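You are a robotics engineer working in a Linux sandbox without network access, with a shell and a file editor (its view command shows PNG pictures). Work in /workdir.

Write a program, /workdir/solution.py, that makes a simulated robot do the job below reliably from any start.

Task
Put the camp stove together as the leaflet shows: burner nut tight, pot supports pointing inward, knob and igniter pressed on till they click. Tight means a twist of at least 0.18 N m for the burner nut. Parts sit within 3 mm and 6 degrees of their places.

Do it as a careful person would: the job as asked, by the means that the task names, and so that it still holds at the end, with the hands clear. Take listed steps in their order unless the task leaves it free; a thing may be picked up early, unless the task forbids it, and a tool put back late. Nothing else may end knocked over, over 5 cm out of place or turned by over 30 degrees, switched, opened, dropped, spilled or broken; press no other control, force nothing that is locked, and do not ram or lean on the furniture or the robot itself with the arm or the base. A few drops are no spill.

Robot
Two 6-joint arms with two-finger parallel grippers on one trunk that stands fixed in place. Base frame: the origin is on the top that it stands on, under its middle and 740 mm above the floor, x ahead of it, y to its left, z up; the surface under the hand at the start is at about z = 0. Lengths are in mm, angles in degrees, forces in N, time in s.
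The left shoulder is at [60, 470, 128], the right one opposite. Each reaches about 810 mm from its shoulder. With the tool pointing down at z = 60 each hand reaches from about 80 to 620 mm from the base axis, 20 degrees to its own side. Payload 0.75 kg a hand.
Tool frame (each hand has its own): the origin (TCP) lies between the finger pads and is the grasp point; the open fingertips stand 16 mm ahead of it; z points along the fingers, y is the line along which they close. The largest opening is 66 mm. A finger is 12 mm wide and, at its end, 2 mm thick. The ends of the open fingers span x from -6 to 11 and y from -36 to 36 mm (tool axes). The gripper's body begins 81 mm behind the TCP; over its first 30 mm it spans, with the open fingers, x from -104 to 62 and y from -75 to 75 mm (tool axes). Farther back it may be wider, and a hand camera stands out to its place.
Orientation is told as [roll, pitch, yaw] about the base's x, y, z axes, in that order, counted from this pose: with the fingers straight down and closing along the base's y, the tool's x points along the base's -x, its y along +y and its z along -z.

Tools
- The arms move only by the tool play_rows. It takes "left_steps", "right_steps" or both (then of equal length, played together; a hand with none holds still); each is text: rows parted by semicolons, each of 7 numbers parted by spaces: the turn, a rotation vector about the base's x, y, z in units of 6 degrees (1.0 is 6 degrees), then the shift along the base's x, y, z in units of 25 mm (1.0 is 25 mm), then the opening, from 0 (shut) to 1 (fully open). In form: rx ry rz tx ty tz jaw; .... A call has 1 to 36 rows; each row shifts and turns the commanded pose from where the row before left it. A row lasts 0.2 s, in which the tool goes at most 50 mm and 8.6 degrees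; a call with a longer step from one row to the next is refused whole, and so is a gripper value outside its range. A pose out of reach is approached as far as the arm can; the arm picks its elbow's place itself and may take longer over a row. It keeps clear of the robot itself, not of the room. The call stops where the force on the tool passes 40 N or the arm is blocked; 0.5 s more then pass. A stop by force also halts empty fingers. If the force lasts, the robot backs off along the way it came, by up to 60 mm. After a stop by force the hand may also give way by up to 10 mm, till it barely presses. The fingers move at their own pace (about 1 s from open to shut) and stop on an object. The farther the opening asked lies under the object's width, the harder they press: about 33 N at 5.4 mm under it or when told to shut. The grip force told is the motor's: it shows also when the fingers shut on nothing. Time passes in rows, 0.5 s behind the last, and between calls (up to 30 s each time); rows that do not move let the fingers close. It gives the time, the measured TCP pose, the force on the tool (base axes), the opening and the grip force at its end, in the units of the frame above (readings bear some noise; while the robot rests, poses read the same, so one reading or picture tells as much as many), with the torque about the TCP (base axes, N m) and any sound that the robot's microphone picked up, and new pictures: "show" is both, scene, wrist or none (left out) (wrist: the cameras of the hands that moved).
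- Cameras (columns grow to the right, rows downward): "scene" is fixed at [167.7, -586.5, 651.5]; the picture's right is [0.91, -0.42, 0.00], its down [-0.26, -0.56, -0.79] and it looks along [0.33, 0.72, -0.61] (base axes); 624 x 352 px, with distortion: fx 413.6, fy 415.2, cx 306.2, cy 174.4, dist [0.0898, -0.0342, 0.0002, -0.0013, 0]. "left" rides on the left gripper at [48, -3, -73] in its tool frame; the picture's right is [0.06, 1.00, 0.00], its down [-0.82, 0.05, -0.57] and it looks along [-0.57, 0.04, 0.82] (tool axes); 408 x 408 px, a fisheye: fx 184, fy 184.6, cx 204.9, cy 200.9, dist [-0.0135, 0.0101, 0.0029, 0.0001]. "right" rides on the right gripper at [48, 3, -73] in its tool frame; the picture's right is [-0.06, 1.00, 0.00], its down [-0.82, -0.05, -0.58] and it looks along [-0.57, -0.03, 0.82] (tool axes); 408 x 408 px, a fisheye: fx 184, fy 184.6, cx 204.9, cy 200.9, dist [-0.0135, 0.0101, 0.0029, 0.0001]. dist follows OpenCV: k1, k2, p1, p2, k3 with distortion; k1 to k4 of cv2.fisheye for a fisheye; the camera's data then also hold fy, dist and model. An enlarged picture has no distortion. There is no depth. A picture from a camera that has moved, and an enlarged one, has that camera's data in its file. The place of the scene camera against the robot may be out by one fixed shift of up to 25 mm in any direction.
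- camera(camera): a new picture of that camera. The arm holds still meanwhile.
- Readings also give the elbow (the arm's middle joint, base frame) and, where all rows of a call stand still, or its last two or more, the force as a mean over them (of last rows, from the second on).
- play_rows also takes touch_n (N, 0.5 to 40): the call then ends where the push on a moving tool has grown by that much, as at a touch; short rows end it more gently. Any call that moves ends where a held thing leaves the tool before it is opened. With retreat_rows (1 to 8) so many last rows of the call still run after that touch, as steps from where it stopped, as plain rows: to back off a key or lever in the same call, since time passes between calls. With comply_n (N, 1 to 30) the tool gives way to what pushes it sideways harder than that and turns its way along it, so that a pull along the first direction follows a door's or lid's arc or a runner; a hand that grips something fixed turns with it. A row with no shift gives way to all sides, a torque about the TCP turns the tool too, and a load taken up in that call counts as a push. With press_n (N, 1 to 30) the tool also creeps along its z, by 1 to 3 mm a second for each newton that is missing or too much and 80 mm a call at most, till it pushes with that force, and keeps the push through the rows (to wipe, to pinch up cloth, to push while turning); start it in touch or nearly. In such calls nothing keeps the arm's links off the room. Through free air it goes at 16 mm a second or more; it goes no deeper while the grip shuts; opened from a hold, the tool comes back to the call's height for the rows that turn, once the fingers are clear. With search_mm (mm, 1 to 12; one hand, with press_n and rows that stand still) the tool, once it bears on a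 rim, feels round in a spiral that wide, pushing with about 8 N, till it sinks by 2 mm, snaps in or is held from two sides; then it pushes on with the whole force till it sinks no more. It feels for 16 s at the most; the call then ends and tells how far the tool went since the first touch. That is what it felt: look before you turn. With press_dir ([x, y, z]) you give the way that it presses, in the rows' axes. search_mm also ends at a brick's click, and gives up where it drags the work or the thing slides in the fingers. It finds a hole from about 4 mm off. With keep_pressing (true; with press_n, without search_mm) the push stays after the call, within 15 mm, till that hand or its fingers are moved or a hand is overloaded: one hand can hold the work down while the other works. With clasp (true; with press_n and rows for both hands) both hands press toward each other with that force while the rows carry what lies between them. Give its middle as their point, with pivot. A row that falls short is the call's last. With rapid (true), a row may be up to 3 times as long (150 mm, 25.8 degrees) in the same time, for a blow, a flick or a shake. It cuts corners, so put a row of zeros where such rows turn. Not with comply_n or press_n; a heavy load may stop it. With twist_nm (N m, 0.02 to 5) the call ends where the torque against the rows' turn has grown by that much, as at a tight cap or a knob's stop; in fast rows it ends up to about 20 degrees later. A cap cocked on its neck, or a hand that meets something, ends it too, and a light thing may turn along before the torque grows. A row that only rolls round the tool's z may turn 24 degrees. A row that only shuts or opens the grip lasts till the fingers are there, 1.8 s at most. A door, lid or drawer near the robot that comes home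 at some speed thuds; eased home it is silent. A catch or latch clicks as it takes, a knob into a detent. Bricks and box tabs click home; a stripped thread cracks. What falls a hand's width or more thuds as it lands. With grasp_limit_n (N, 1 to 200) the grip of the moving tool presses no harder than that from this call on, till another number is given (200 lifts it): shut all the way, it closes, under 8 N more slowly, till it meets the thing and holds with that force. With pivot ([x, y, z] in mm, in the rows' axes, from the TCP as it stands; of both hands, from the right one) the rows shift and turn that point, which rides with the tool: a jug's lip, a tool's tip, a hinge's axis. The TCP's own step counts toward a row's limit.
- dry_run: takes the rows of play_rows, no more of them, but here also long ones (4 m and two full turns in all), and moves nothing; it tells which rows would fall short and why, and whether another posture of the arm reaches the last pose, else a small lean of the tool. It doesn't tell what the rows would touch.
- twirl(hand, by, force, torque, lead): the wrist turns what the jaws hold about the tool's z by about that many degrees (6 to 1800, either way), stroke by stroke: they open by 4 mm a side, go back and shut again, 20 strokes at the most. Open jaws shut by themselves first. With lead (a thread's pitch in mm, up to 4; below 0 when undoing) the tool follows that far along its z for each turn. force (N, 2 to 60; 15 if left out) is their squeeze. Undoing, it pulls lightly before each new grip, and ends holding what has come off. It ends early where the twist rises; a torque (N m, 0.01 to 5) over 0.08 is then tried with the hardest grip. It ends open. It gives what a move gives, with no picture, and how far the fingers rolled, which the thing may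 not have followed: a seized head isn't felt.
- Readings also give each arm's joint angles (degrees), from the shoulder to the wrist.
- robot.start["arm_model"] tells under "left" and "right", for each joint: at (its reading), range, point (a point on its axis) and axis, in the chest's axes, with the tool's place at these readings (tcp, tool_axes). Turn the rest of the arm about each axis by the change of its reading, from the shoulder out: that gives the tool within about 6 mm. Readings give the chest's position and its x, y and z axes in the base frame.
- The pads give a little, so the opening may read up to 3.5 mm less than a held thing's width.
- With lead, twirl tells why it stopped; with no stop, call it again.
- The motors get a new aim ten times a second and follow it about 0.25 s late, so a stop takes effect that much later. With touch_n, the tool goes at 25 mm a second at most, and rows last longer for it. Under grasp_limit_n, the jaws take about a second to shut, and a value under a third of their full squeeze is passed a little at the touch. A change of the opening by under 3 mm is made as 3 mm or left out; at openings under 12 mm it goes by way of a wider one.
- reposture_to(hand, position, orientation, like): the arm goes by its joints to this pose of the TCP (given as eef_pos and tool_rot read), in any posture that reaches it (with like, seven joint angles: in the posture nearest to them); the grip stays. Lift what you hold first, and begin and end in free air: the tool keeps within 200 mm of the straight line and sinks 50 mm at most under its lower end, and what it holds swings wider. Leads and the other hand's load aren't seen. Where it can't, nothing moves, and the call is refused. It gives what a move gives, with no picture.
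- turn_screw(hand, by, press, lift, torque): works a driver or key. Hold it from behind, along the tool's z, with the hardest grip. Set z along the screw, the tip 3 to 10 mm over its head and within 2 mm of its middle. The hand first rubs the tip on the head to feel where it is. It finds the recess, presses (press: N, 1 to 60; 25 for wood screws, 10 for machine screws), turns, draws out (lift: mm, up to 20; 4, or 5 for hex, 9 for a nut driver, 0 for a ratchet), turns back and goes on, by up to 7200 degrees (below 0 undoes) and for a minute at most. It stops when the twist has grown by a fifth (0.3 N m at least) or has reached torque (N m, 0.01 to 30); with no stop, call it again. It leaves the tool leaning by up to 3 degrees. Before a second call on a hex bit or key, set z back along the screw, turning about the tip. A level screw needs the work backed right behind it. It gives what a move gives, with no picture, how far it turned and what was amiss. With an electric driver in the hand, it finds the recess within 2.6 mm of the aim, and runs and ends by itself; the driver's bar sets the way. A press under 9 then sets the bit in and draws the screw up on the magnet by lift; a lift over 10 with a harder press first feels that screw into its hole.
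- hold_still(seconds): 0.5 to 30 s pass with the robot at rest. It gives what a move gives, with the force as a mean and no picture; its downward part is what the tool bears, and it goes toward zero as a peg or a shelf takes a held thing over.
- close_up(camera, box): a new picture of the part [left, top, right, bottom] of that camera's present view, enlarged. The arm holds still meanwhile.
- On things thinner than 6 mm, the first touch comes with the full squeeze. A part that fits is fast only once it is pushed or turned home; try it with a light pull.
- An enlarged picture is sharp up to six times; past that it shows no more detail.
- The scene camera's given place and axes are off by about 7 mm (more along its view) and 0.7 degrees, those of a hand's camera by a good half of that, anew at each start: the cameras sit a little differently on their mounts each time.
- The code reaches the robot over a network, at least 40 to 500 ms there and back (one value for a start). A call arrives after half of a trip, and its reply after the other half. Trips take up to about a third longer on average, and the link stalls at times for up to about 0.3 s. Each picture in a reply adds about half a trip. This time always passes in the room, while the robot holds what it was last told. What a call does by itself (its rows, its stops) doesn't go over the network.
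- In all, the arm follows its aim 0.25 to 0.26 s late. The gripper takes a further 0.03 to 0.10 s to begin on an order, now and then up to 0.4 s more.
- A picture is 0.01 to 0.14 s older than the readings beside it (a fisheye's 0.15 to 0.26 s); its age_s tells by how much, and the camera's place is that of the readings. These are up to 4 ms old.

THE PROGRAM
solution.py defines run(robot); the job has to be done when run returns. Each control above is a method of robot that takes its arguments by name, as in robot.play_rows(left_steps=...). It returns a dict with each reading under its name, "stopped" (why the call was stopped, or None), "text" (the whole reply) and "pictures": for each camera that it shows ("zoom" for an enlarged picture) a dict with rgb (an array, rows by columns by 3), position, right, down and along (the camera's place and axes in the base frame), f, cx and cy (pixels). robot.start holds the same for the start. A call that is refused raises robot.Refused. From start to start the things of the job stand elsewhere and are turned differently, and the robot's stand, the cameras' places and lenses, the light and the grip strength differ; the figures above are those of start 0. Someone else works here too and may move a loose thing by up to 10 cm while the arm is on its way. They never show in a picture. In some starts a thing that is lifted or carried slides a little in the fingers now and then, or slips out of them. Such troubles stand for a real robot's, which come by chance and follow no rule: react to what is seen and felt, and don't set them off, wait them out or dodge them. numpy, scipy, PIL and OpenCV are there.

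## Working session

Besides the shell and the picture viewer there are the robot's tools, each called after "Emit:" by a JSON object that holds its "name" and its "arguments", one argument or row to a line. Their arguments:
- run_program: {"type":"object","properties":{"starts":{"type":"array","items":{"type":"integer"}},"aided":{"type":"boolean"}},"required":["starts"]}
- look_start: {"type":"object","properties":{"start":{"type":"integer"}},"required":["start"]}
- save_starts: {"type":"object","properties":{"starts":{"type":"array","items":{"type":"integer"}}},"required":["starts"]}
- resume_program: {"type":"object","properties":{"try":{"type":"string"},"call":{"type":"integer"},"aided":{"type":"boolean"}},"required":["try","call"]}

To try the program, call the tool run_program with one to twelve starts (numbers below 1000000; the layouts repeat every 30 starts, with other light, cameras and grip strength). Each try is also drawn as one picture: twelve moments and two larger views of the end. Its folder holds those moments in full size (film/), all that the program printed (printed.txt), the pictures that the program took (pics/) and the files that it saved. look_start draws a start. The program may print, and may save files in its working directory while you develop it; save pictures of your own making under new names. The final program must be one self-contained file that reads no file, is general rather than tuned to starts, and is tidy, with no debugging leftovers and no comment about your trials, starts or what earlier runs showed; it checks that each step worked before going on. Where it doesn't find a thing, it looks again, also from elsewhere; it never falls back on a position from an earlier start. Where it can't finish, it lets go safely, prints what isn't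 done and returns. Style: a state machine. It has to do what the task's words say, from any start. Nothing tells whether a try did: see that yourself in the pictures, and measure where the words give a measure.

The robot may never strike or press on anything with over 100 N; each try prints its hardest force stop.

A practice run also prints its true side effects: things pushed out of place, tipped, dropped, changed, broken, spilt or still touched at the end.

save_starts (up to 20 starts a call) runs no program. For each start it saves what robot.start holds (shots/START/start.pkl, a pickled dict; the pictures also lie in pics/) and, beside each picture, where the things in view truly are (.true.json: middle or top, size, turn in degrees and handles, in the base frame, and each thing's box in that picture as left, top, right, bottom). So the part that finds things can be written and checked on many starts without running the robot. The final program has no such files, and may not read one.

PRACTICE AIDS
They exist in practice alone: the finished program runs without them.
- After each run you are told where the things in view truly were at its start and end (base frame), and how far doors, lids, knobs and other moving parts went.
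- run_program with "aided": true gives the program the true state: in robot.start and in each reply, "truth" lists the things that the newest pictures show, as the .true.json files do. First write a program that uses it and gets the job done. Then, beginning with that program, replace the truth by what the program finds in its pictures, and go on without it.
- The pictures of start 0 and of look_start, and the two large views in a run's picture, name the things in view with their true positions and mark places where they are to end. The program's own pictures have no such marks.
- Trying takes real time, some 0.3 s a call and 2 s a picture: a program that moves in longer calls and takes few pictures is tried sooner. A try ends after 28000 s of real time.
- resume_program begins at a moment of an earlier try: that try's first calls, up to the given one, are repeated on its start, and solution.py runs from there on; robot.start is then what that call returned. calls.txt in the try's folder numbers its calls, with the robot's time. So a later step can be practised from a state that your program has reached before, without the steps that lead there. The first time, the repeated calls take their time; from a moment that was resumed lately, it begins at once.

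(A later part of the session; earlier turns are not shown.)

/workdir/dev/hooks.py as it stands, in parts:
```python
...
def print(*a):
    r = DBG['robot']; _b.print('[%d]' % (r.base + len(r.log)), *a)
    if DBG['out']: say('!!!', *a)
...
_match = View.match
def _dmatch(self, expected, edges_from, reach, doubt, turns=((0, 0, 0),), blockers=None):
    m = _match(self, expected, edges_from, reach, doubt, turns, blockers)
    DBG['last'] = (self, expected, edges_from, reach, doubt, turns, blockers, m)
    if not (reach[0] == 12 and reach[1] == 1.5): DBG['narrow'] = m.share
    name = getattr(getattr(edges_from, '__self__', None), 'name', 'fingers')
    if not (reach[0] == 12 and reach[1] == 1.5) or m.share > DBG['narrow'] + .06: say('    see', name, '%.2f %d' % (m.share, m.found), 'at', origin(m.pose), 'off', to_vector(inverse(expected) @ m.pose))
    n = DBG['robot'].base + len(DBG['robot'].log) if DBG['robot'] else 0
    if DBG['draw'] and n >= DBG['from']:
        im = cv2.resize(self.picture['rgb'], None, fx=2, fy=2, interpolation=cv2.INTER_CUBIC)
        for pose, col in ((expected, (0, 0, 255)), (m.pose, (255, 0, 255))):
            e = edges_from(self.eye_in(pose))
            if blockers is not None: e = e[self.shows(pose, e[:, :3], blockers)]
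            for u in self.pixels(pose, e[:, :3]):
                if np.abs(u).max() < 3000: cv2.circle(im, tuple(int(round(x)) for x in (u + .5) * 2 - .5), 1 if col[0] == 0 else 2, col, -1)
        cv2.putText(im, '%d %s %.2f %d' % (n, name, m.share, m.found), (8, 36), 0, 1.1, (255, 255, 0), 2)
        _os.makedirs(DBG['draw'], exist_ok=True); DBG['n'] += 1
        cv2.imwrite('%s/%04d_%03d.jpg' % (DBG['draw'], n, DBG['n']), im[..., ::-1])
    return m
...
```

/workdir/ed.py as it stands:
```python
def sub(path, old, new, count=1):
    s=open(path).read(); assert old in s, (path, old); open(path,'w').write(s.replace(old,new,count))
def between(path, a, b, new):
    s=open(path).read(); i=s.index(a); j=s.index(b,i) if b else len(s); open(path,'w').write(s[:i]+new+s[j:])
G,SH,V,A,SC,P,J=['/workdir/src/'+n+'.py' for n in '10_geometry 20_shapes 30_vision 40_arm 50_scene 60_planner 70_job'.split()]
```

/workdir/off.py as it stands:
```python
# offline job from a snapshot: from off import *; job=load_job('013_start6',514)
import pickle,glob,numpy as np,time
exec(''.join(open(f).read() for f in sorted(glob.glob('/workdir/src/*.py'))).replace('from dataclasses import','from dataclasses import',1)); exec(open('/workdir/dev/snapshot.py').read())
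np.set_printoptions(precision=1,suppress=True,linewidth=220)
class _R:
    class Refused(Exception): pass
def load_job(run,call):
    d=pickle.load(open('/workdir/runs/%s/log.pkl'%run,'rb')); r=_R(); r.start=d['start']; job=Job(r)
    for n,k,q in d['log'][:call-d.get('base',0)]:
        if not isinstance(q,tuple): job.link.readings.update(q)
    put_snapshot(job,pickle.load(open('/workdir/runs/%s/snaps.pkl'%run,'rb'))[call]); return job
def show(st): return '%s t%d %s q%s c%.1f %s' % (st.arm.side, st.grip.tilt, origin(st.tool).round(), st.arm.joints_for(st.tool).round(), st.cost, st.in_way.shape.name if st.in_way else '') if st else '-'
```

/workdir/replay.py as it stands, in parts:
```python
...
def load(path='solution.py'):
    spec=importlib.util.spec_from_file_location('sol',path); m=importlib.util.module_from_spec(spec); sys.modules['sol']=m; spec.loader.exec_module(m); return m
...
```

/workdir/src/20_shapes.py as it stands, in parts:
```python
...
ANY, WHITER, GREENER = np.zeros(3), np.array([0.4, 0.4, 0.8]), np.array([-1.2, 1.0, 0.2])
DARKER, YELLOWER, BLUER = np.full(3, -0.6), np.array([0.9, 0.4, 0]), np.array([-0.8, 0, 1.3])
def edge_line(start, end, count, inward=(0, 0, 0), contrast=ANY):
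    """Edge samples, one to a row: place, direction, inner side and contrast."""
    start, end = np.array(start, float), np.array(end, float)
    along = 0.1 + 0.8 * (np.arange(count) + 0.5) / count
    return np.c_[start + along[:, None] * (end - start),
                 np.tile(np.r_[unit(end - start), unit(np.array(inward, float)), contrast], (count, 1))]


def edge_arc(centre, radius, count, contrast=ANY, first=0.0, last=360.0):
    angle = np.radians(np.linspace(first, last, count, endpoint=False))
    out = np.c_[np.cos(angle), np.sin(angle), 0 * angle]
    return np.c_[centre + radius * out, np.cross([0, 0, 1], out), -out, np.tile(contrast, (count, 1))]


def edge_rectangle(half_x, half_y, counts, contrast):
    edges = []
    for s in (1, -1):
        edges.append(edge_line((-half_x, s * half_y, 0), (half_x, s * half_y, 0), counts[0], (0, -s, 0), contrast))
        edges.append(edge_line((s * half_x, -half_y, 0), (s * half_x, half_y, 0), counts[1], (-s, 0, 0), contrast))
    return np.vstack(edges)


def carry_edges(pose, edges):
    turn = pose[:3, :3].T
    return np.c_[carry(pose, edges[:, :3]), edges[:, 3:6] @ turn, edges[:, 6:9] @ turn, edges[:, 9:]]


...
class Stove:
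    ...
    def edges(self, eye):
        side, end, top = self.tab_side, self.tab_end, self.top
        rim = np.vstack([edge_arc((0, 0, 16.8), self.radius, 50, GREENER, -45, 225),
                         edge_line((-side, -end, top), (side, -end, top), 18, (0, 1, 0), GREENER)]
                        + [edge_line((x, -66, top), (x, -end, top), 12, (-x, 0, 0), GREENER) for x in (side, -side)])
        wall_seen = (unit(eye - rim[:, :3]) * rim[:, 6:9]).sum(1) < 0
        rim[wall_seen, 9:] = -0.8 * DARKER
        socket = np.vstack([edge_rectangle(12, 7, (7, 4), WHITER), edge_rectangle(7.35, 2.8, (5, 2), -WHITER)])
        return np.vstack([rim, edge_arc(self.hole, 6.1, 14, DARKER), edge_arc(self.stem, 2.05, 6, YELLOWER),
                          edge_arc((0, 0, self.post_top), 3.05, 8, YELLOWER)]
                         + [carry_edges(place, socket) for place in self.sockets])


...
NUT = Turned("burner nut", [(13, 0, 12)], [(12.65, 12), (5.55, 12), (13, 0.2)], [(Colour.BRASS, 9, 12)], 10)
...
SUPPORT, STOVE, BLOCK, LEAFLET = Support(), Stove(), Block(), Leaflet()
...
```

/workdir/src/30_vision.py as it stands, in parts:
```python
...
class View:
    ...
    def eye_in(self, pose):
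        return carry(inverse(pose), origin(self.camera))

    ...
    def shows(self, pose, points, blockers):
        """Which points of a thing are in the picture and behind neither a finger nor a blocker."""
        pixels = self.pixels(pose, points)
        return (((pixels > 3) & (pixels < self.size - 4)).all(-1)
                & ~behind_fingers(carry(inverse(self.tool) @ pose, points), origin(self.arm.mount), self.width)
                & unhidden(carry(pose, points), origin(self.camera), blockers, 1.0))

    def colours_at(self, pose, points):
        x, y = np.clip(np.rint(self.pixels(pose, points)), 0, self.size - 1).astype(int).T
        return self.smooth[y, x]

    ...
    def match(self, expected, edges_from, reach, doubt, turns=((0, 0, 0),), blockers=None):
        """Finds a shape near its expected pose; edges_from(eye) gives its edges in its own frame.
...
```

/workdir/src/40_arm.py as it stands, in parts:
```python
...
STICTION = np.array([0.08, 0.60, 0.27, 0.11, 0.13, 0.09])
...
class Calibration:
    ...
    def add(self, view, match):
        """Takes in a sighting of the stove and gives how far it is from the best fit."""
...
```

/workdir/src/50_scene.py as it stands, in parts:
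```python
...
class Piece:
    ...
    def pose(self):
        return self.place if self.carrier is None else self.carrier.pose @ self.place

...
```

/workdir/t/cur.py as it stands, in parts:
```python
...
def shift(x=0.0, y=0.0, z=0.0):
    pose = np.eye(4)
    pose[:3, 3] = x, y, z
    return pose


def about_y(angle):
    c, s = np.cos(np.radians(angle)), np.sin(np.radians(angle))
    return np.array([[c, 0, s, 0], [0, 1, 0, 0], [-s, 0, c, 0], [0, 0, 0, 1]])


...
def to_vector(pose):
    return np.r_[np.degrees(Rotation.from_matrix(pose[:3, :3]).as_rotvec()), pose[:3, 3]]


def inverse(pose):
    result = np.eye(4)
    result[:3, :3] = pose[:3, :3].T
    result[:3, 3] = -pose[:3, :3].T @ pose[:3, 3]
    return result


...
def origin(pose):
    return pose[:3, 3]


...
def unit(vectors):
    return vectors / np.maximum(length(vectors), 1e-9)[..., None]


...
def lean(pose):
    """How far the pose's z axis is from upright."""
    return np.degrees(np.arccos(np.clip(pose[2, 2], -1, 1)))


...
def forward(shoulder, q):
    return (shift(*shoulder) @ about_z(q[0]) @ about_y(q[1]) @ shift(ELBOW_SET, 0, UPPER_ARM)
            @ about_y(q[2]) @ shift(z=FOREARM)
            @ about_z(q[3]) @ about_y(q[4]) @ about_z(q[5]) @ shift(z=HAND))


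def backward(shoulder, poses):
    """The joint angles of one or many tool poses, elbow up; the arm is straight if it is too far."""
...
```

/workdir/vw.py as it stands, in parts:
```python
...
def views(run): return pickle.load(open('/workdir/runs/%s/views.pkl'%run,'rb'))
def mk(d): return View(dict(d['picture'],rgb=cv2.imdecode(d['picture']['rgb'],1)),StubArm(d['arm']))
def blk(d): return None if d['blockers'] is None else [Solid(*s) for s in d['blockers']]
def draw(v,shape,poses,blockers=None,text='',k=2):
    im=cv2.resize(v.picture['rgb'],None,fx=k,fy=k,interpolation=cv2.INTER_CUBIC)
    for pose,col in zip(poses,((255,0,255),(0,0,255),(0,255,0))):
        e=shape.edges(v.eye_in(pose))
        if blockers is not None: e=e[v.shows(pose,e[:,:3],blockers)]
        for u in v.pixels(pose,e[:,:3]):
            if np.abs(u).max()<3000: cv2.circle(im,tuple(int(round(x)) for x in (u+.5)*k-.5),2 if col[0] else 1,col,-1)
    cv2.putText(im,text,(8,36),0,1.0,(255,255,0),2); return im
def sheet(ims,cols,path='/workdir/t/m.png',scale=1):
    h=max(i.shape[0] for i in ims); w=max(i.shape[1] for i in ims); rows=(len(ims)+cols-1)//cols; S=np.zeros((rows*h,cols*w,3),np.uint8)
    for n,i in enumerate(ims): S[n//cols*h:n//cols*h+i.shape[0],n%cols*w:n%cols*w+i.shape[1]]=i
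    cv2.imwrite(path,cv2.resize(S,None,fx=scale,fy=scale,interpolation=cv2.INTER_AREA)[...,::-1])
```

```bash
cd /workdir && cat t/cmd.py; cat > t/q.py <<'EOF'
from off import *
np.set_printoptions(precision=2,suppress=True,linewidth=220)
def rp(r,side):
    p=shift(*r[side+'_eef_pos']); p[:3,:3]=Rotation.from_euler('xyz',r[side+'_tool_rot'],degrees=True).as_matrix(); return p@about_y(180)
for run,side,a,b in (('017_start0','right',262,365),):
    d=pickle.load(open('runs/%s/log.pkl'%run,'rb')); st=d['start']; cmd=rp(st,side)
    sh=np.add(st['arm_model'][side]['point'][1],st['chest position'])
    for i,(n,k,q) in enumerate(d['log']):
        if n!='play_rows' or side+'_steps' not in k: continue
        R=np.array([r.split() for r in k[side+'_steps'].split(';')],float)
        for r in R:
            cmd[:3,:3]=Rotation.from_rotvec(np.radians(r[:3]*6)).as_matrix()@cmd[:3,:3]; cmd[:3,3]+=r[3:6]*25
        m=rp(q,side)
        if a<=i+1<=b or i<60 or i%40==0: print(i+1,len(R),'cmd-meas q',backward(sh,cmd)-backward(sh,m),'q6 %.0f'%backward(sh,m)[5],'dp',origin(cmd)-origin(m),q['stopped'])
        if q['stopped']: cmd=m
EOF
python3 - < t/q.py | cut -c1-150
```

```text
import pickle,numpy as np,sys
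exec(open('src/10_geometry.py').read())
np.set_printoptions(precision=2,suppress=True,linewidth=220)
def rp(r,side):
    p=shift(*r[side+'_eef_pos']); p[:3,:3]=Rotation.from_euler('xyz',r[side+'_tool_rot'],degrees=True).as_matrix(); return p@about_y(180)
def trace(run):
    d=pickle.load(open('runs/%s/log.pkl'%run,'rb')); s=d['start']; out=[]
    sh={k:np.add(s['arm_model'][k]['point'][1],s['chest position']) for k in ('left','right')}
    cmd={k:rp(s,k) for k in sh}; meas={k:rp(s,k) for k in sh}
    for i,(n,k,r) in enumerate(d['log']):
        if n!='play_rows' or isinstance(r,tuple): continue
        side='left' if 'left_steps' in k else 'right'
        rows=np.array([[float(x) for x in row.split()] for row in k[side+'_steps'].split(';')]); c=cmd[side]; qs=[backward(sh[side],c)]
        for row in rows:
            c=shift(*row[3:6]*25)@turned_about(origin(c),row[:3]*6,c); qs.append(backward(sh[side],c))
        odd=r['stopped'] or 'out of reach' in r['text'] or 'press_n' in k
        m=rp(r,side); out.append(dict(i=i+1,side=side,qs=np.array(qs),before=backward(sh[side],meas[side]),after=backward(sh[side],m),odd=odd,read=np.delete(r[side+'_joint angles'],2),dp=origin(c)-origin(m),F=r[side+'_force'],w=r[side+'_width']))
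        cmd[side]=m if odd else c; meas[side]=m
    return out
if __name__=='__main__':
    for o in trace('013_start6')[:110]:
        print(o['i'],o['side'][0],len(o['qs'])-1,'move',o['after']-o['before'],'lead',o['qs'][-1]-o['after'],'dp',o['dp'].round(1),'ODD' if o['odd'] else '')
2 14 cmd-meas q [ 1.08 -0.14  0.97 -0.91 -1.02  1.23] q6 -1 dp [-0.15  1.02 -4.58] None
20 16 cmd-meas q [ 0.18 -0.31  0.27 -1.21 -0.55  0.74] q6 0 dp [ 2.25 -0.92  1.83] None
23 5 cmd-meas q [ 0.29 -1.51  0.42 -1.15 -0.59  1.11] q6 2 dp [ 0.15 -1.33 11.71] None
25 9 cmd-meas q [ 0.58 -1.09  0.05 -2.84 -0.44  2.95] q6 2 dp [-0.25  0.58 10.56] None
27 19 cmd-meas q [-0.13 -0.77  1.51 -0.09 -3.06  0.03] q6 -108 dp [3.81 1.56 0.99] None
29 35 cmd-meas q [-0.35 -0.23  0.11  1.18 -0.39 -0.51] q6 113 dp [0.16 0.98 2.18] None
31 15 cmd-meas q [ 0.19 -1.07 -0.45  0.14  0.23 -0.05] q6 65 dp [-2.51 -0.82  9.73] None
37 7 cmd-meas q [-0.1   0.23 -0.51 -0.08  0.13 -0.44] q6 56 dp [1.6  0.32 0.73] None
41 6 cmd-meas q [ 0.14 -1.03 -0.29 -0.64  0.29  0.04] q6 55 dp [-0.73 -2.56 10.77] None
46 10 cmd-meas q [ 0.06 -0.48  0.08 -0.38 -0.    0.04] q6 34 dp [-0.77 -1.35  2.71] None
51 6 cmd-meas q [ 0.22  0.39 -0.32 -0.29  0.16  0.36] q6 31 dp [ 1.05  0.76 -0.5 ] None
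53 7 cmd-meas q [ 0.36 -0.37  0.8   0.01 -0.14  0.35] q6 41 dp [-3.27 -0.51 -2.44] None
55 9 cmd-meas q [ 0.87 -0.21  0.75 -1.23 -1.02  0.71] q6 3 dp [ 0.61 -0.89 -3.38] None
265 36 cmd-meas q [-0.03 -0.93  1.19 -0.03 -3.08 -0.59] q6 -117 dp [3.7  3.81 0.82] None
266 13 cmd-meas q [-0.35 -0.57  0.73  0.79 -2.49 -0.79] q6 -150 dp [2.98 4.93 1.16] None
269 6 cmd-meas q [-0.26 -1.18  1.82  0.7  -2.59 -0.37] q6 -151 dp [0.57 1.29 0.85] None
272 7 cmd-meas q [-0.41 -0.96  1.63  0.93 -2.63 -0.85] q6 -150 dp [1.39 1.74 0.02] None
273 3 cmd-meas q [-0.58 -0.78  1.04  0.97 -2.76 -0.67] q6 -151 dp [4.15 3.85 1.62] None
274 3 cmd-meas q [-0.55 -0.65  0.97  0.8  -2.54 -0.41] q6 -150 dp [4.13 3.26 0.81] None
275 2 cmd-meas q [-0.54 -0.71  1.01  0.8  -2.51 -0.7 ] q6 -150 dp [3.93 3.06 1.11] None
276 8 cmd-meas q [-0.42 -0.2   1.96  0.93 -2.33 -0.59] q6 -150 dp [ 0.08 -0.88 -8.15] None
277 19 cmd-meas q [-0.7   0.41  0.68  1.23 -0.66 -0.51] q6 149 dp [ 1.18 -1.48 -6.65] None
278 2 cmd-meas q [-0.92 -0.24 -0.3   2.   -0.38 -0.84] q6 149 dp [2.52 2.3  4.25] None
279 2 cmd-meas q [-0.79 -0.25 -0.19  1.48 -0.78 -0.93] q6 149 dp [3.52 2.7  3.55] None
280 16 cmd-meas q [-0.57 -2.13  1.53  0.95 -2.53 -0.85] q6 -150 dp [ 3.02  1.8  10.55] None
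283 3 cmd-meas q [-0.4  -2.42  1.87  0.86 -2.89 -0.93] q6 -149 dp [ 1.77  2.01 11.28] None
284 3 cmd-meas q [-0.42 -2.24  1.59  1.17 -2.51 -1.35] q6 -149 dp [ 0.88  2.21 11.15] None
285 2 cmd-meas q [-0.49 -2.17  1.53  1.22 -2.43 -1.23] q6 -149 dp [ 1.28  2.01 10.95] None
286 8 cmd-meas q [-0.45 -0.53  1.95  1.12 -2.15 -1.09] q6 -149 dp [-0.43 -1.14 -5.23] None
287 19 cmd-meas q [-0.61  0.02  0.89  1.52 -0.72 -0.94] q6 149 dp [-0.63 -1.14 -4.23] None
288 2 cmd-meas q [-0.78 -0.46 -0.44  1.78 -0.44 -1.06] q6 148 dp [2.53 3.32 6.74] None
289 2 cmd-meas q [-0.72 -0.45 -0.29  1.33 -0.64 -1.12] q6 148 dp [3.43 2.72 5.74] None
290 16 cmd-meas q [-0.63 -2.12  1.53  1.14 -2.39 -1.15] q6 -150 dp [ 2.63  1.42 10.54] None
293 3 cmd-meas q [-0.44 -2.18  1.69  0.76 -2.6  -1.06] q6 -149 dp [ 2.16  1.36 10.01] None
294 2 cmd-meas q [-0.41 -2.09  1.56  0.81 -2.48 -1.03] q6 -149 dp [1.86 1.66 9.91] None
295 8 cmd-meas q [-0.5  -0.4   1.93  0.93 -2.13 -1.1 ] q6 -150 dp [ 0.42 -1.66 -6.25] None
296 19 cmd-meas q [-0.67 -0.05  1.18  1.33 -0.7  -0.65] q6 148 dp [-0.28 -2.96 -5.15] None
297 2 cmd-meas q [-0.96 -0.03 -0.96  1.92  0.41 -1.32] q6 148 dp [3.09 2.21 5.85] None
298 2 cmd-meas q [-0.85 -0.14 -0.42  1.38 -0.48 -1.16] q6 147 dp [4.19 2.31 3.85] None
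299 16 cmd-meas q [-0.63 -2.2   1.7   1.18 -2.62 -1.07] q6 -150 dp [ 2.59  1.51 10.35] None
302 3 cmd-meas q [-0.34 -2.37  1.96  0.95 -2.76 -0.71] q6 -150 dp [ 0.57  1.49 10.28] None
303 3 cmd-meas q [-0.57 -2.38  1.99  1.3  -2.93 -0.57] q6 -149 dp [ 1.51  1.56 10.28] None
304 3 cmd-meas q [-0.61 -2.17  1.63  0.91 -2.61 -0.66] q6 -149 dp [ 3.21  1.17 10.26] None
305 2 cmd-meas q [-0.61 -2.15  1.6   0.91 -2.6  -0.65] q6 -149 dp [ 3.21  1.27 10.26] None
306 8 cmd-meas q [-0.55 -0.43  1.93  0.85 -2.2  -0.86] q6 -149 dp [ 1.15 -1.83 -6.01] None
307 19 cmd-meas q [-0.65  0.08  0.88  1.3  -0.71 -0.57] q6 149 dp [ 0.25 -1.73 -4.71] None
308 2 cmd-meas q [-0.95 -0.1  -0.87  1.81  0.16 -1.31] q6 148 dp [3.58 2.57 5.97] None
309 2 cmd-meas q [-0.88 -0.09 -0.53  1.67 -0.53 -1.17] q6 148 dp [3.98 3.27 4.07] None
310 16 cmd-meas q [-0.67 -2.38  1.99  1.28 -2.9  -0.98] q6 -150 dp [ 2.48  1.27 10.37] None
313 3 cmd-meas q [-0.43 -2.27  1.76  0.92 -2.6  -0.58] q6 -149 dp [ 1.48  1.39 10.4 ] None
314 3 cmd-meas q [-0.4  -2.26  1.76  0.92 -2.51 -0.6 ] q6 -149 dp [ 1.14  1.22 10.32] None
315 2 cmd-meas q [-0.38 -2.23  1.75  1.01 -2.58 -0.6 ] q6 -149 dp [ 0.84  1.72 10.12] None
316 8 cmd-meas q [-0.48 -0.59  2.16  0.92 -2.34 -0.65] q6 -149 dp [ 0.11 -1.93 -5.82] None
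317 19 cmd-meas q [-0.66  0.07  0.84  1.34 -0.47 -0.74] q6 149 dp [-0.09 -2.33 -4.42] None
318 2 cmd-meas q [-1.01 -0.25 -0.67  2.06  0.05 -1.12] q6 148 dp [3.05 2.36 6.21] None
319 2 cmd-meas q [-0.92 -0.28 -0.61  1.61  0.01 -1.12] q6 148 dp [3.65 1.86 6.11] None
320 16 cmd-meas q [-0.57 -2.33  1.91  1.09 -2.87 -0.78] q6 -150 dp [ 2.35  1.56 10.21] None
323 3 cmd-meas q [-0.23 -2.21  1.83  0.67 -2.75 -0.51] q6 -149 dp [0.81 1.87 9.46] None
324 3 cmd-meas q [-0.39 -1.01  1.59  1.02 -2.64 -0.84] q6 -149 dp [1.08 2.05 0.65] None
325 2 cmd-meas q [-0.41 -0.98  1.5   0.94 -2.54 -0.74] q6 -149 dp [1.48 1.85 0.85] None
326 8 cmd-meas q [-0.4  -0.52  1.99  1.18 -2.46 -0.73] q6 -149 dp [-0.68 -0.26 -5.49] None
327 32 cmd-meas q [-0.49  0.11  0.64  1.55 -0.45 -0.52] q6 148 dp [-1.58 -0.56 -3.69] None
328 2 cmd-meas q [-0.79 -0.32 -0.62  1.92  0.05 -1.16] q6 148 dp [1.71 2.88 6.55] None
329 2 cmd-meas q [-0.74 -0.34 -0.53  1.47 -0.08 -1.01] q6 148 dp [2.71 2.28 6.05] None
330 16 cmd-meas q [-0.45 -1.9   1.46  0.89 -2.38 -0.92] q6 -150 dp [2.11 1.88 8.85] None
333 3 cmd-meas q [-0.1  -2.41  1.95  0.56 -2.81 -0.38] q6 -150 dp [ 0.1   1.91 10.53] None
334 3 cmd-meas q [-0.34 -2.41  1.88  0.8  -2.84 -0.48] q6 -149 dp [ 1.31  1.78 10.88] None
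335 3 cmd-meas q [-0.67 -2.23  1.3   1.36 -2.61 -0.9 ] q6 -149 dp [ 3.05  3.03 12.56] None
336 2 cmd-meas q [-0.44 -2.2   1.32  0.9  -2.63 -0.67] q6 -149 dp [ 2.65  3.13 12.16] None
337 8 cmd-meas q [-0.48 -0.55  2.21  1.11 -2.27 -0.83] q6 -149 dp [-0.66 -2.17 -6.39] None
338 32 cmd-meas q [-0.72  0.13  0.87  1.39 -0.16 -0.86] q6 149 dp [-0.46 -3.57 -5.09] None
339 2 cmd-meas q [-0.81 -0.12 -0.78  1.69  0.04 -1.17] q6 149 dp [2.93 2.9  5.61] None
340 2 cmd-meas q [-0.81 -0.17 -0.34  1.68 -0.69 -1.23] q6 149 dp [3.23 3.4  3.81] None
341 16 cmd-meas q [-0.48 -2.26  1.91  1.04 -2.83 -1.12] q6 -150 dp [1.83 1.6  9.61] None
344 3 cmd-meas q [-0.38 -2.22  1.71  0.95 -2.66 -0.94] q6 -148 dp [ 1.28  1.95 10.08] None
345 2 cmd-meas q [-0.53 -2.15  1.57  0.91 -2.44 -0.97] q6 -148 dp [ 2.38  1.25 10.28] None
346 8 cmd-meas q [-0.45 -0.53  2.1   1.15 -2.43 -1.01] q6 -148 dp [-0.52 -1.15 -5.99] None
347 32 cmd-meas q [ -1.88   0.34   0.79   4.43  -0.3  211.56] q6 -64 dp [-0.52 -2.25 -5.79] stopped in row 9 (right hand): the torque grew by the amou
348 2 cmd-meas q [-0.   -0.01  0.01  0.   -0.01  0.3 ] q6 -64 dp [0. 0. 0.] None
349 2 cmd-meas q [ 0.02  0.   -0.02 -0.04  0.13  0.73] q6 -64 dp [-0.2 -0.3  0.1] None
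350 6 cmd-meas q [ 0.37 -0.39  0.96 -1.13 -1.61  1.43] q6 -151 dp [ 1.3  0.7 -1.8] None
353 3 cmd-meas q [ 0.35 -1.83  1.48 -1.01 -1.7   1.24] q6 -153 dp [ 0.37 -0.53  7.39] None
354 3 cmd-meas q [ 0.76 -1.92  1.73 -1.51 -1.9   1.98] q6 -152 dp [-1.43 -0.27  6.91] None
355 3 cmd-meas q [ 0.66 -1.95  1.86 -1.39 -2.01  2.08] q6 -152 dp [-1.18 -0.61  6.59] None
356 2 cmd-meas q [ 0.67 -1.93  1.84 -1.39 -2.01  2.09] q6 -152 dp [-1.18 -0.51  6.48] None
357 8 cmd-meas q [ 0.58  0.69  2.11 -0.99 -1.    1.99] q6 -152 dp [ -4.73  -6.02 -16.4 ] None
358 3 cmd-meas q [ 0.61  0.72  2.04 -1.12 -0.86  2.75] q6 -147 dp [ -4.63  -6.22 -16.3 ] None
359 3 cmd-meas q [ 0.57  0.81  1.89 -1.11 -0.65  2.81] q6 -142 dp [ -4.43  -6.42 -16.3 ] None
360 3 cmd-meas q [ 0.51  0.85  1.83 -1.   -0.54  3.14] q6 -140 dp [ -4.33  -6.52 -16.2 ] None
361 3 cmd-meas q [ 0.48  0.87  1.78 -0.96 -0.47  3.6 ] q6 -138 dp [ -4.23  -6.62 -16.2 ] None
362 2 cmd-meas q [ 0.7  -1.2   1.4  -1.57 -1.57  1.99] q6 -138 dp [-0.76 -0.46  2.71] None
363 2 cmd-meas q [ 0.65 -1.17  1.34 -1.27 -1.53  1.88] q6 -138 dp [-1.26 -0.06  2.81] None
364 7 cmd-meas q [ 0.58 -1.82  0.66 -1.15 -0.87  1.4 ] q6 -137 dp [-0.83  0.2  11.57] None
401 6 cmd-meas q [-0.4   0.58  0.64  0.83 -0.36  0.3 ] q6 -43 dp [-0.6  -2.62 -7.32] None
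441 3 cmd-meas q [-0.58 -0.95  1.74  1.15 -2.66 -0.1 ] q6 58 dp [ 1.07  0.64 -1.03] None
481 2 cmd-meas q [-0.47 -1.79  2.15  1.38 -2.92 -0.09] q6 58 dp [-0.62  0.25  3.45] None
521 6 cmd-meas q [ 0.4  -0.34  1.33 -1.32 -1.01  1.82] q6 -133 dp [ 0.08 -2.53 -3.94] None
561 4 cmd-meas q [ 0.36 -3.04  3.09 -0.89 -3.65  1.43] q6 147 dp [ 0.05  1.05 11.46] None
601 5 cmd-meas q [ 0.4  -3.26  3.39 -0.99 -3.73  1.38] q6 147 dp [-0.16  0.19 11.78] None
641 5 cmd-meas q [-0.72 -2.91  3.33  1.47 -3.51 -0.3 ] q6 57 dp [ 0.02 -3.39  5.4 ] None
```

```bash
cd /workdir && cat > t/q.py <<'EOF'
from off import *
np.set_printoptions(precision=2,suppress=True,linewidth=220)
def rp(r,side):
    p=shift(*r[side+'_eef_pos']); p[:3,:3]=Rotation.from_euler('xyz',r[side+'_tool_rot'],degrees=True).as_matrix(); return p@about_y(180)
for run in ('017_start0','017_start6','017_start1','013_start2'):
  for side in ('left','right'):
    d=pickle.load(open('runs/%s/log.pkl'%run,'rb')); st=d['start']; prev=rp(st,side); D=[]
    sh=np.add(st['arm_model'][side]['point'][1],st['chest position'])
    for i,(n,k,q) in enumerate(d['log']):
        if n!='play_rows' or side+'_steps' not in k or isinstance(q,tuple): continue
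        R=np.array([r.split() for r in k[side+'_steps'].split(';')],float); T=np.eye(3)
        for r in R: T=Rotation.from_rotvec(np.radians(r[:3]*6)).as_matrix()@T
        m=rp(q,side)
        if not q['stopped'] and np.degrees(np.linalg.norm(Rotation.from_matrix(T).as_rotvec()))>35 and (R[-1,6]>0 or np.abs(R[:,3:6]).sum()>1) and len(R)<36 and not R[-1,:6].any():
            D.append((backward(sh,prev),backward(sh,m),T))
        prev=m
    def res(b):
        B=np.r_[0,0,0,b[0],b[1],0]
        return np.concatenate([np.degrees(Rotation.from_matrix(forward(sh,q1+B)[:3,:3]@(T@forward(sh,q0+B)[:3,:3]).T).as_rotvec()) for q0,q1,T in D])
    f=least_squares(res,np.zeros(2),loss='soft_l1',f_scale=.5)
    print(run,side,len(D),'b',f.x,'rms before %.2f after %.2f'%(np.std(res([0,0])),np.std(f.fun)))
EOF
python3 - < t/q.py | cut -c1-150
```

```text
017_start0 left 17 b [-0.11 -1.37] rms before 1.05 after 0.61
017_start0 right 21 b [-0.1 -1.6] rms before 1.21 after 0.52
017_start6 left 9 b [-0.3 -1.3] rms before 0.93 after 0.47
017_start6 right 31 b [ 0.06 -1.56] rms before 1.16 after 0.48
017_start1 left 11 b [-0.08 -1.33] rms before 0.96 after 0.66
017_start1 right 16 b [-0.08 -1.51] rms before 0.94 after 0.43
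013_start2 left 12 b [-0.21 -1.2 ] rms before 0.95 after 0.55
013_start2 right 30 b [ 0.07 -1.32] rms before 1.02 after 0.44
```

```bash
cd /workdir && cat > t/q.py <<'EOF'
from off import *
np.set_printoptions(precision=2,suppress=True,linewidth=220)
def rp(r,side):
    p=shift(*r[side+'_eef_pos']); p[:3,:3]=Rotation.from_euler('xyz',r[side+'_tool_rot'],degrees=True).as_matrix(); return p@about_y(180)
D=[]
for run in ('017_start0','017_start6','017_start1','013_start2'):
  for side in ('left','right'):
    d=pickle.load(open('runs/%s/log.pkl'%run,'rb')); st=d['start']; prev=rp(st,side); lead=np.zeros(6); ok=False
    sh=np.add(st['arm_model'][side]['point'][1],st['chest position'])
    for i,(n,k,q) in enumerate(d['log']):
        if n!='play_rows' or side+'_steps' not in k or isinstance(q,tuple): continue
        R=np.array([r.split() for r in k[side+'_steps'].split(';')],float); T=np.eye(3); P=np.zeros(3); l0=lead.copy(); qq=backward(sh,prev)
        for r in R:
            T=Rotation.from_rotvec(np.radians(r[:3]*6)).as_matrix()@T; P=P+r[3:6]*25
            c=prev.copy(); c[:3,:3]=T@c[:3,:3]; c[:3,3]+=P; qn=backward(sh,c); lead=np.clip(lead+qn-qq,-STICTION,STICTION); qq=qn
        m=rp(q,side)
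        if not q['stopped'] and np.linalg.norm(P)>80 and len(R)<36 and not R[-1,:6].any() and np.abs(q[side+'_force']).max()<9:
            D.append((sh,backward(sh,prev)+l0,backward(sh,m)+lead,T,P))
        prev=m
def err(B):
    out=[]
    for sh,q0,q1,T,P in D:
        c=forward(sh,q0+B); c[:3,:3]=T@c[:3,:3]; c[:3,3]+=P; a=forward(sh,q1+B)
        out.append(np.r_[to_vector(a@inverse(c))[:3]/.4,(origin(a)-origin(c))/2])
    return np.array(out)
f=least_squares(lambda b: err(b).ravel(),np.zeros(6),loss='soft_l1'); print(len(D),f.x)
for B in (np.zeros(6),f.x,[0,0,0,0,-1.4,0],[0,-.9,-.5,0,0,0],[0,0,-1.4,0,0,0]): print(np.array(B),np.sqrt((err(np.array(B))**2).mean(0))*[.4,.4,.4,2,2,2])
EOF
python3 - < t/q.py | cut -c1-150
```

```text
296 [-0.03 -1.3   0.21  0.02 -0.31 -3.73]
[0. 0. 0. 0. 0. 0.] [0.75 0.72 0.29 1.54 1.49 5.95]
[-0.03 -1.3   0.21  0.02 -0.31 -3.73] [0.5  0.57 0.24 1.69 1.37 3.75]
[ 0.   0.   0.   0.  -1.4  0. ] [0.51 0.57 0.26 2.01 2.03 5.91]
[ 0.  -0.9 -0.5  0.   0.   0. ] [0.5  0.57 0.24 1.42 1.25 4.27]
[ 0.   0.  -1.4  0.   0.   0. ] [0.5  0.57 0.24 1.85 1.92 5.88]
```

```bash
cd /workdir && cat > t/v7.py <<'EOF'
from vw import *
np.set_printoptions(precision=2,suppress=True,linewidth=220)
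rows=[]
for run in ('017_start0','017_start6','017_start1'):
  for d in views(run):
    if d['name']!='stove base' or d['share']<.7 or d['call']<35: continue
    v=mk(d); pose=d['pose']; eye=v.eye_in(pose); B=blk(d)
    for name,a,b,n in (('end',(-45,-126),(45,-126),(0,-1,0)),('L',(52,-70),(52,-90),(1,0,0)),('R',(-52,-70),(-52,-120),(-1,0,0))):
        n=np.array(n,float); t=np.linspace(0,1,9)[:,None]; P=np.c_[np.array(a)*(1-t)+np.array(b)*t,np.zeros(9)]
        c=(unit(eye-P.mean(0)-(0,0,20))@n)
        if c<.06: continue
        ok=v.shows(pose,P+(0,0,20),B)&v.shows(pose,P,B)
        if ok.sum()<5: continue
        P=P[ok]; col=lambda o: np.median(v.colours_at(pose,P+o),0)
        rows.append((c,run[-1],d['call'],name,col((0,0,20.5)-4*n),col((0,0,17)),col((0,0,3)),col(4*n)))
rows.sort(key=lambda r:r[0])
for r in rows[::max(1,len(rows)//45)]: print('%.2f'%r[0],*r[1:])
EOF
python3 - < t/v7.py
```

```text
0.06 6 639 L [0.46 0.62 0.46] [0.66 0.68 0.51] [0.6  0.54 0.38] [0.72 0.62 0.45]
0.07 0 685 R [0.33 0.45 0.36] [0.52 0.52 0.39] [0.46 0.42 0.3 ] [0.53 0.45 0.34]
0.07 6 629 end [0.37 0.54 0.39] [0.64 0.63 0.48] [0.56 0.48 0.33] [0.6  0.49 0.33]
0.07 0 395 R [0.34 0.53 0.4 ] [0.51 0.54 0.4 ] [0.51 0.48 0.35] [0.61 0.53 0.4 ]
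0.08 0 696 R [0.34 0.47 0.37] [0.53 0.52 0.39] [0.49 0.45 0.33] [0.56 0.47 0.34]
0.08 6 404 L [0.43 0.58 0.44] [0.57 0.59 0.44] [0.5  0.45 0.31] [0.59 0.51 0.36]
0.08 0 176 L [0.31 0.49 0.36] [0.45 0.48 0.34] [0.45 0.41 0.29] [0.44 0.36 0.25]
0.08 0 816 end [0.44 0.65 0.5 ] [0.49 0.44 0.31] [0.45 0.38 0.28] [0.75 0.66 0.49]
0.08 6 580 end [0.44 0.62 0.46] [0.58 0.49 0.36] [0.48 0.37 0.25] [0.64 0.51 0.33]
0.08 6 418 L [0.53 0.66 0.52] [0.52 0.54 0.37] [0.58 0.51 0.35] [0.68 0.59 0.42]
0.09 0 193 L [0.36 0.56 0.42] [0.5  0.53 0.37] [0.52 0.47 0.33] [0.49 0.4  0.28]
0.09 6 392 L [0.49 0.68 0.5 ] [0.67 0.69 0.52] [0.63 0.58 0.41] [0.71 0.62 0.44]
0.09 0 737 end [0.42 0.62 0.48] [0.45 0.4  0.3 ] [0.46 0.4  0.3 ] [0.69 0.61 0.46]
0.09 1 249 L [0.49 0.62 0.54] [0.48 0.5  0.39] [0.48 0.43 0.32] [0.41 0.33 0.24]
0.10 0 179 L [0.34 0.52 0.39] [0.48 0.49 0.35] [0.47 0.41 0.29] [0.48 0.4  0.28]
0.10 1 212 L [0.53 0.67 0.58] [0.54 0.56 0.43] [0.55 0.49 0.38] [0.45 0.37 0.27]
0.10 0 614 L [0.37 0.55 0.43] [0.46 0.49 0.36] [0.42 0.38 0.26] [0.4  0.33 0.23]
0.10 0 553 L [0.39 0.57 0.44] [0.47 0.5  0.38] [0.44 0.4  0.28] [0.41 0.33 0.23]
0.10 0 627 L [0.4  0.61 0.48] [0.48 0.49 0.35] [0.47 0.41 0.29] [0.48 0.39 0.27]
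0.10 0 708 end [0.45 0.67 0.51] [0.49 0.44 0.33] [0.49 0.41 0.3 ] [0.74 0.65 0.49]
0.11 0 424 L [0.4  0.59 0.47] [0.45 0.5  0.36] [0.43 0.37 0.25] [0.44 0.36 0.25]
0.11 0 857 end [0.37 0.56 0.43] [0.46 0.41 0.32] [0.46 0.4  0.29] [0.73 0.64 0.48]
0.11 0 867 end [0.41 0.6  0.46] [0.5  0.46 0.33] [0.51 0.44 0.32] [0.77 0.68 0.52]
0.11 6 460 R [0.58 0.72 0.57] [0.66 0.63 0.44] [0.54 0.45 0.29] [0.7  0.59 0.41]
0.11 0 819 end [0.36 0.54 0.41] [0.45 0.42 0.32] [0.44 0.37 0.27] [0.69 0.61 0.47]
0.11 0 723 end [0.43 0.65 0.5 ] [0.48 0.58 0.43] [0.64 0.6  0.45] [0.64 0.55 0.41]
0.11 6 445 R [0.52 0.66 0.52] [0.58 0.57 0.4 ] [0.55 0.47 0.31] [0.6  0.5  0.36]
0.12 0 833 end [0.36 0.53 0.41] [0.42 0.37 0.29] [0.46 0.39 0.28] [0.7  0.61 0.46]
0.12 0 844 end [0.37 0.55 0.42] [0.5  0.45 0.34] [0.46 0.39 0.29] [0.71 0.62 0.46]
0.12 0 882 end [0.38 0.57 0.43] [0.48 0.43 0.33] [0.47 0.4  0.3 ] [0.74 0.65 0.49]
0.12 0 556 L [0.37 0.54 0.42] [0.44 0.48 0.34] [0.43 0.39 0.27] [0.4  0.33 0.22]
0.12 1 230 L [0.52 0.66 0.57] [0.51 0.54 0.42] [0.57 0.51 0.38] [0.41 0.33 0.24]
0.12 6 642 R [0.5  0.63 0.48] [0.59 0.58 0.39] [0.57 0.49 0.33] [0.64 0.54 0.37]
0.12 0 487 R [0.4  0.6  0.45] [0.52 0.59 0.43] [0.48 0.46 0.32] [0.64 0.56 0.43]
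0.13 1 215 L [0.49 0.61 0.53] [0.49 0.5  0.38] [0.46 0.41 0.31] [0.38 0.3  0.22]
0.13 0 579 L [0.36 0.53 0.41] [0.41 0.46 0.33] [0.41 0.38 0.26] [0.37 0.3  0.21]
0.13 0 566 L [0.39 0.58 0.44] [0.47 0.5  0.36] [0.44 0.41 0.28] [0.4  0.33 0.23]
0.14 0 602 L [0.37 0.55 0.43] [0.42 0.46 0.34] [0.41 0.38 0.26] [0.38 0.31 0.21]
0.14 0 539 R [0.37 0.55 0.42] [0.5  0.55 0.4 ] [0.45 0.43 0.3 ] [0.61 0.53 0.4 ]
0.15 0 589 L [0.39 0.57 0.44] [0.42 0.48 0.35] [0.42 0.38 0.26] [0.39 0.32 0.22]
0.15 6 448 R [0.6  0.75 0.59] [0.62 0.64 0.44] [0.6  0.52 0.35] [0.69 0.57 0.39]
0.15 0 766 end [0.35 0.54 0.42] [0.47 0.42 0.31] [0.54 0.46 0.35] [0.69 0.6  0.45]
0.17 0 711 end [0.34 0.55 0.4 ] [0.45 0.51 0.35] [0.53 0.5  0.35] [0.6  0.52 0.39]
0.19 1 36 R [0.52 0.67 0.57] [0.53 0.55 0.39] [0.53 0.48 0.32] [0.68 0.59 0.44]
0.19 0 490 R [0.4  0.6  0.45] [0.51 0.58 0.41] [0.45 0.45 0.31] [0.66 0.59 0.44]
0.19 0 527 R [0.35 0.53 0.4 ] [0.45 0.51 0.36] [0.39 0.38 0.27] [0.59 0.52 0.39]
0.20 0 519 R [0.33 0.5  0.38] [0.42 0.48 0.34] [0.37 0.35 0.25] [0.57 0.49 0.37]
0.20 0 508 R [0.34 0.52 0.39] [0.43 0.5  0.36] [0.38 0.37 0.25] [0.59 0.52 0.38]
0.20 0 500 R [0.35 0.53 0.4 ] [0.44 0.52 0.36] [0.39 0.37 0.26] [0.59 0.52 0.39]
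```

```bash
cd /workdir && cat > t/v8.py <<'EOF'
from vw import *
import sys
np.set_printoptions(precision=2,suppress=True,linewidth=220)
V=[(run,d) for run in ('017_start0','017_start6','017_start1') for d in views(run) if d['name']=='stove base' and d['share']>.5 and d['call']>35]
V=[x for i,x in enumerate(V) if x[1]['found']<120 or i%3==0]
print(len(V))
def model(thr):
    def edges(eye):
        self=STOVE; side, end, top = self.tab_side, self.tab_end, self.top
        rim = np.vstack([edge_arc((0, 0, 16.8), self.radius, 50, GREENER, -45, 225),
                         edge_line((-side, -end, top), (side, -end, top), 18, (0, 1, 0), GREENER)]
                        + [edge_line((x, -66, top), (x, -end, top), 12, (-x, 0, 0), GREENER) for x in (side, -side)])
        wall_seen = (unit(eye - rim[:, :3]) * rim[:, 6:9]).sum(1) < -thr
        rim[wall_seen, 9:] = -0.8 * DARKER
        socket = np.vstack([edge_rectangle(12, 7, (7, 4), WHITER), edge_rectangle(7.35, 2.8, (5, 2), -WHITER)])
        return np.vstack([rim, edge_arc(self.hole, 6.1, 14, DARKER), edge_arc(self.stem, 2.05, 6, YELLOWER),
                          edge_arc((0, 0, self.post_top), 3.05, 8, YELLOWER)]
                         + [carry_edges(place, socket) for place in self.sockets])
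    return edges
for thr in (0,.3,2):
    R=[]
    for run,d in V:
        v=mk(d); m=v.match(d['expected'],model(thr),np.minimum(d['reach'],5),np.array(d['doubt']),[(0,0,0)] if len(d['turns'])<8 else d['turns'],blk(d))
        R.append((m.share,m.found,m.pose[2,3],lean(m.pose),d['call']))
    R=np.array(R); few=R[:,1]<120
    print(thr,'share',R[few,0].mean(),R[~few,0].mean(),'z',R[few,2].mean(),R[few,2].std(),R[~few,2].mean(),R[~few,2].std(),'worst',R[np.argsort(-np.abs(R[:,2]))[:5]][:,[4,2]].ravel())
EOF
time python3 - < t/v8.py
```

```text
109
0 share 0.7874812174878607 0.931731126870839 z 0.538187447253094 1.4771076427414467 -0.19100999644095543 0.5386216001362228 worst [753.     4.83 808.     4.66 779.     4.43 740.     4.37 793.     4.02]
0.3 share 0.9480409022921764 0.9464515773307856 z 0.17328063279240646 0.6579002354772545 -0.19026016519630354 0.5343652255018946 worst [300.    -1.46 395.    -1.4  333.    -1.37 360.    -1.34 737.     1.19]
2 share 0.9480409022921764 0.9464515773307856 z 0.17328063279240646 0.6579002354772545 -0.19026016519630354 0.5343652255018946 worst [300.    -1.46 395.    -1.4  333.    -1.37 360.    -1.34 737.     1.19]
real	0m47.155s
user	0m45.243s
sys	0m1.276s
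```

```bash
cd /workdir && python3 - <<'EOF'
from ed import *
sub(SH,'''        wall_seen = (unit(eye - rim[:, :3]) * rim[:, 6:9]).sum(1) < 0
        rim[wall_seen, 9:] = -0.8 * DARKER
''','')
EOF
cat > t/v9.py <<'EOF'
from vw import *
V=[(run,d) for run in ('017_start0','017_start6','017_start1') for d in views(run) if d['name']=='burner nut' and d['caller']=='match_resting' and d['pose'][2,3]>60]
for r,d in V: print(r[-1],d['call'],'%.2f'%d['share'],d['found'],origin(d['pose']),'lean %.1f'%lean(d['pose']),'eye',mk(d).eye_in(d['pose']))
sel=[x for x in V if mk(x[1]).eye_in(x[1]['pose'])[2]>110][:9]+V[5:8]
sheet([draw(mk(d),NUT,[d['pose']],blk(d),'%s %d %.2f z%.1f'%(r[-1],d['call'],d['share'],d['pose'][2,3])) for r,d in sel],4,scale=.5)
EOF
python3 - < t/v9.py
```

```text
0 268 0.80 75 [278.3 -33.6  82.1] lean 0.3 eye [-46.4 -18.8 114.2]
0 271 0.83 77 [278.4 -33.6  82.1] lean 0.3 eye [-48.2 -20.6 106.6]
0 282 0.81 75 [278.2 -34.   81.1] lean 0.3 eye [-49.5 -20.8  82.3]
0 292 0.83 78 [277.2 -35.5  80.1] lean 0.5 eye [-50.4 -20.1  85.8]
0 301 0.78 73 [276.8 -35.9  78.7] lean 0.1 eye [-50.7 -20.1  85.8]
0 312 0.79 74 [276.2 -37.2  77.7] lean 0.1 eye [-52.1 -17.9  83.9]
0 322 0.80 76 [275.7 -38.2  77. ] lean 0.1 eye [-51.2 -18.2  84.3]
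0 332 0.81 77 [275.5 -39.   75.8] lean 0.5 eye [-50.7 -17.7  84.5]
0 343 0.80 60 [274.6 -40.6  74.8] lean 0.2 eye [-52.6 -18.3  85.4]
0 352 0.76 57 [274.3 -40.8  74.3] lean 0.5 eye [-46.  -20.4  90.9]
0 368 0.75 56 [274.1 -40.   74.3] lean 1.5 eye [ 27.7  29.  138.8]
0 371 0.69 52 [274.2 -40.4  74.8] lean 0.7 eye [ 28.9  35.5 130.6]
0 374 0.77 58 [274.5 -40.3  74.4] lean 0.2 eye [ 29.6  38.6 107.2]
6 278 0.77 72 [272.8 -19.7  81.3] lean 0.1 eye [-15.2  40.4 108.5]
6 281 0.78 72 [272.8 -19.9  81.4] lean 0.3 eye [-17.5  39.3  98.9]
6 291 0.84 79 [272.9 -20.2  80.3] lean 0.3 eye [-21.3  38.9  72.9]
6 301 0.85 79 [271.6 -23.8  79.7] lean 0.3 eye [-18.1  41.   75.6]
6 310 0.82 77 [271.5 -23.8  78.5] lean 0.3 eye [-19.4  40.1  78.4]
6 320 0.80 75 [270.6 -25.   77.2] lean 0.1 eye [-21.7  37.7  78.6]
6 331 0.77 73 [269.8 -26.1  76.4] lean 0.3 eye [-19.9  41.3  77.8]
6 341 0.79 74 [268.8 -27.8  75.6] lean 0.1 eye [-19.9  40.2  78.3]
6 350 0.79 59 [267.9 -28.8  74.7] lean 0.2 eye [-19.9  39.9  78.3]
6 359 0.85 54 [267.9 -29.6  73.7] lean 0.6 eye [-21.8  37.   83.9]
6 377 0.66 60 [267.3 -29.   75.9] lean 2.2 eye [ 21.8 -20.  129.4]
6 633 0.76 50 [267.9 -28.7  73.6] lean 1.3 eye [-40.9  -0.9 139.8]
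1 298 0.76 71 [152.5 -24.1  80.4] lean 0.8 eye [ 31.8 -37.6 122.5]
1 301 0.75 71 [152.5 -24.1  80.5] lean 0.5 eye [ 34.3 -35.8 111.7]
1 312 0.84 80 [152.4 -24.3  79.5] lean 0.6 eye [ 35.9 -40.4  88.2]
1 322 0.86 80 [152.2 -25.3  78.7] lean 0.6 eye [ 34.1 -39.5  86. ]
1 334 0.80 74 [151.9 -27.3  77.5] lean 0.7 eye [ 34.8 -40.7  85.9]
1 343 0.81 76 [151.4 -28.4  76.7] lean 0.4 eye [ 34.3 -40.   87.5]
1 352 0.82 76 [151.3 -29.6  75.9] lean 0.4 eye [ 33.1 -39.   88. ]
1 361 0.82 62 [150.7 -31.4  74.6] lean 0.2 eye [ 31.6 -40.5  87.6]
1 370 0.80 49 [149.7 -34.7  73.7] lean 0.7 eye [ 29.4 -41.6  88.3]
1 381 0.80 46 [149.6 -34.7  73.1] lean 0.5 eye [ 33.3 -40.3  89.7]
```

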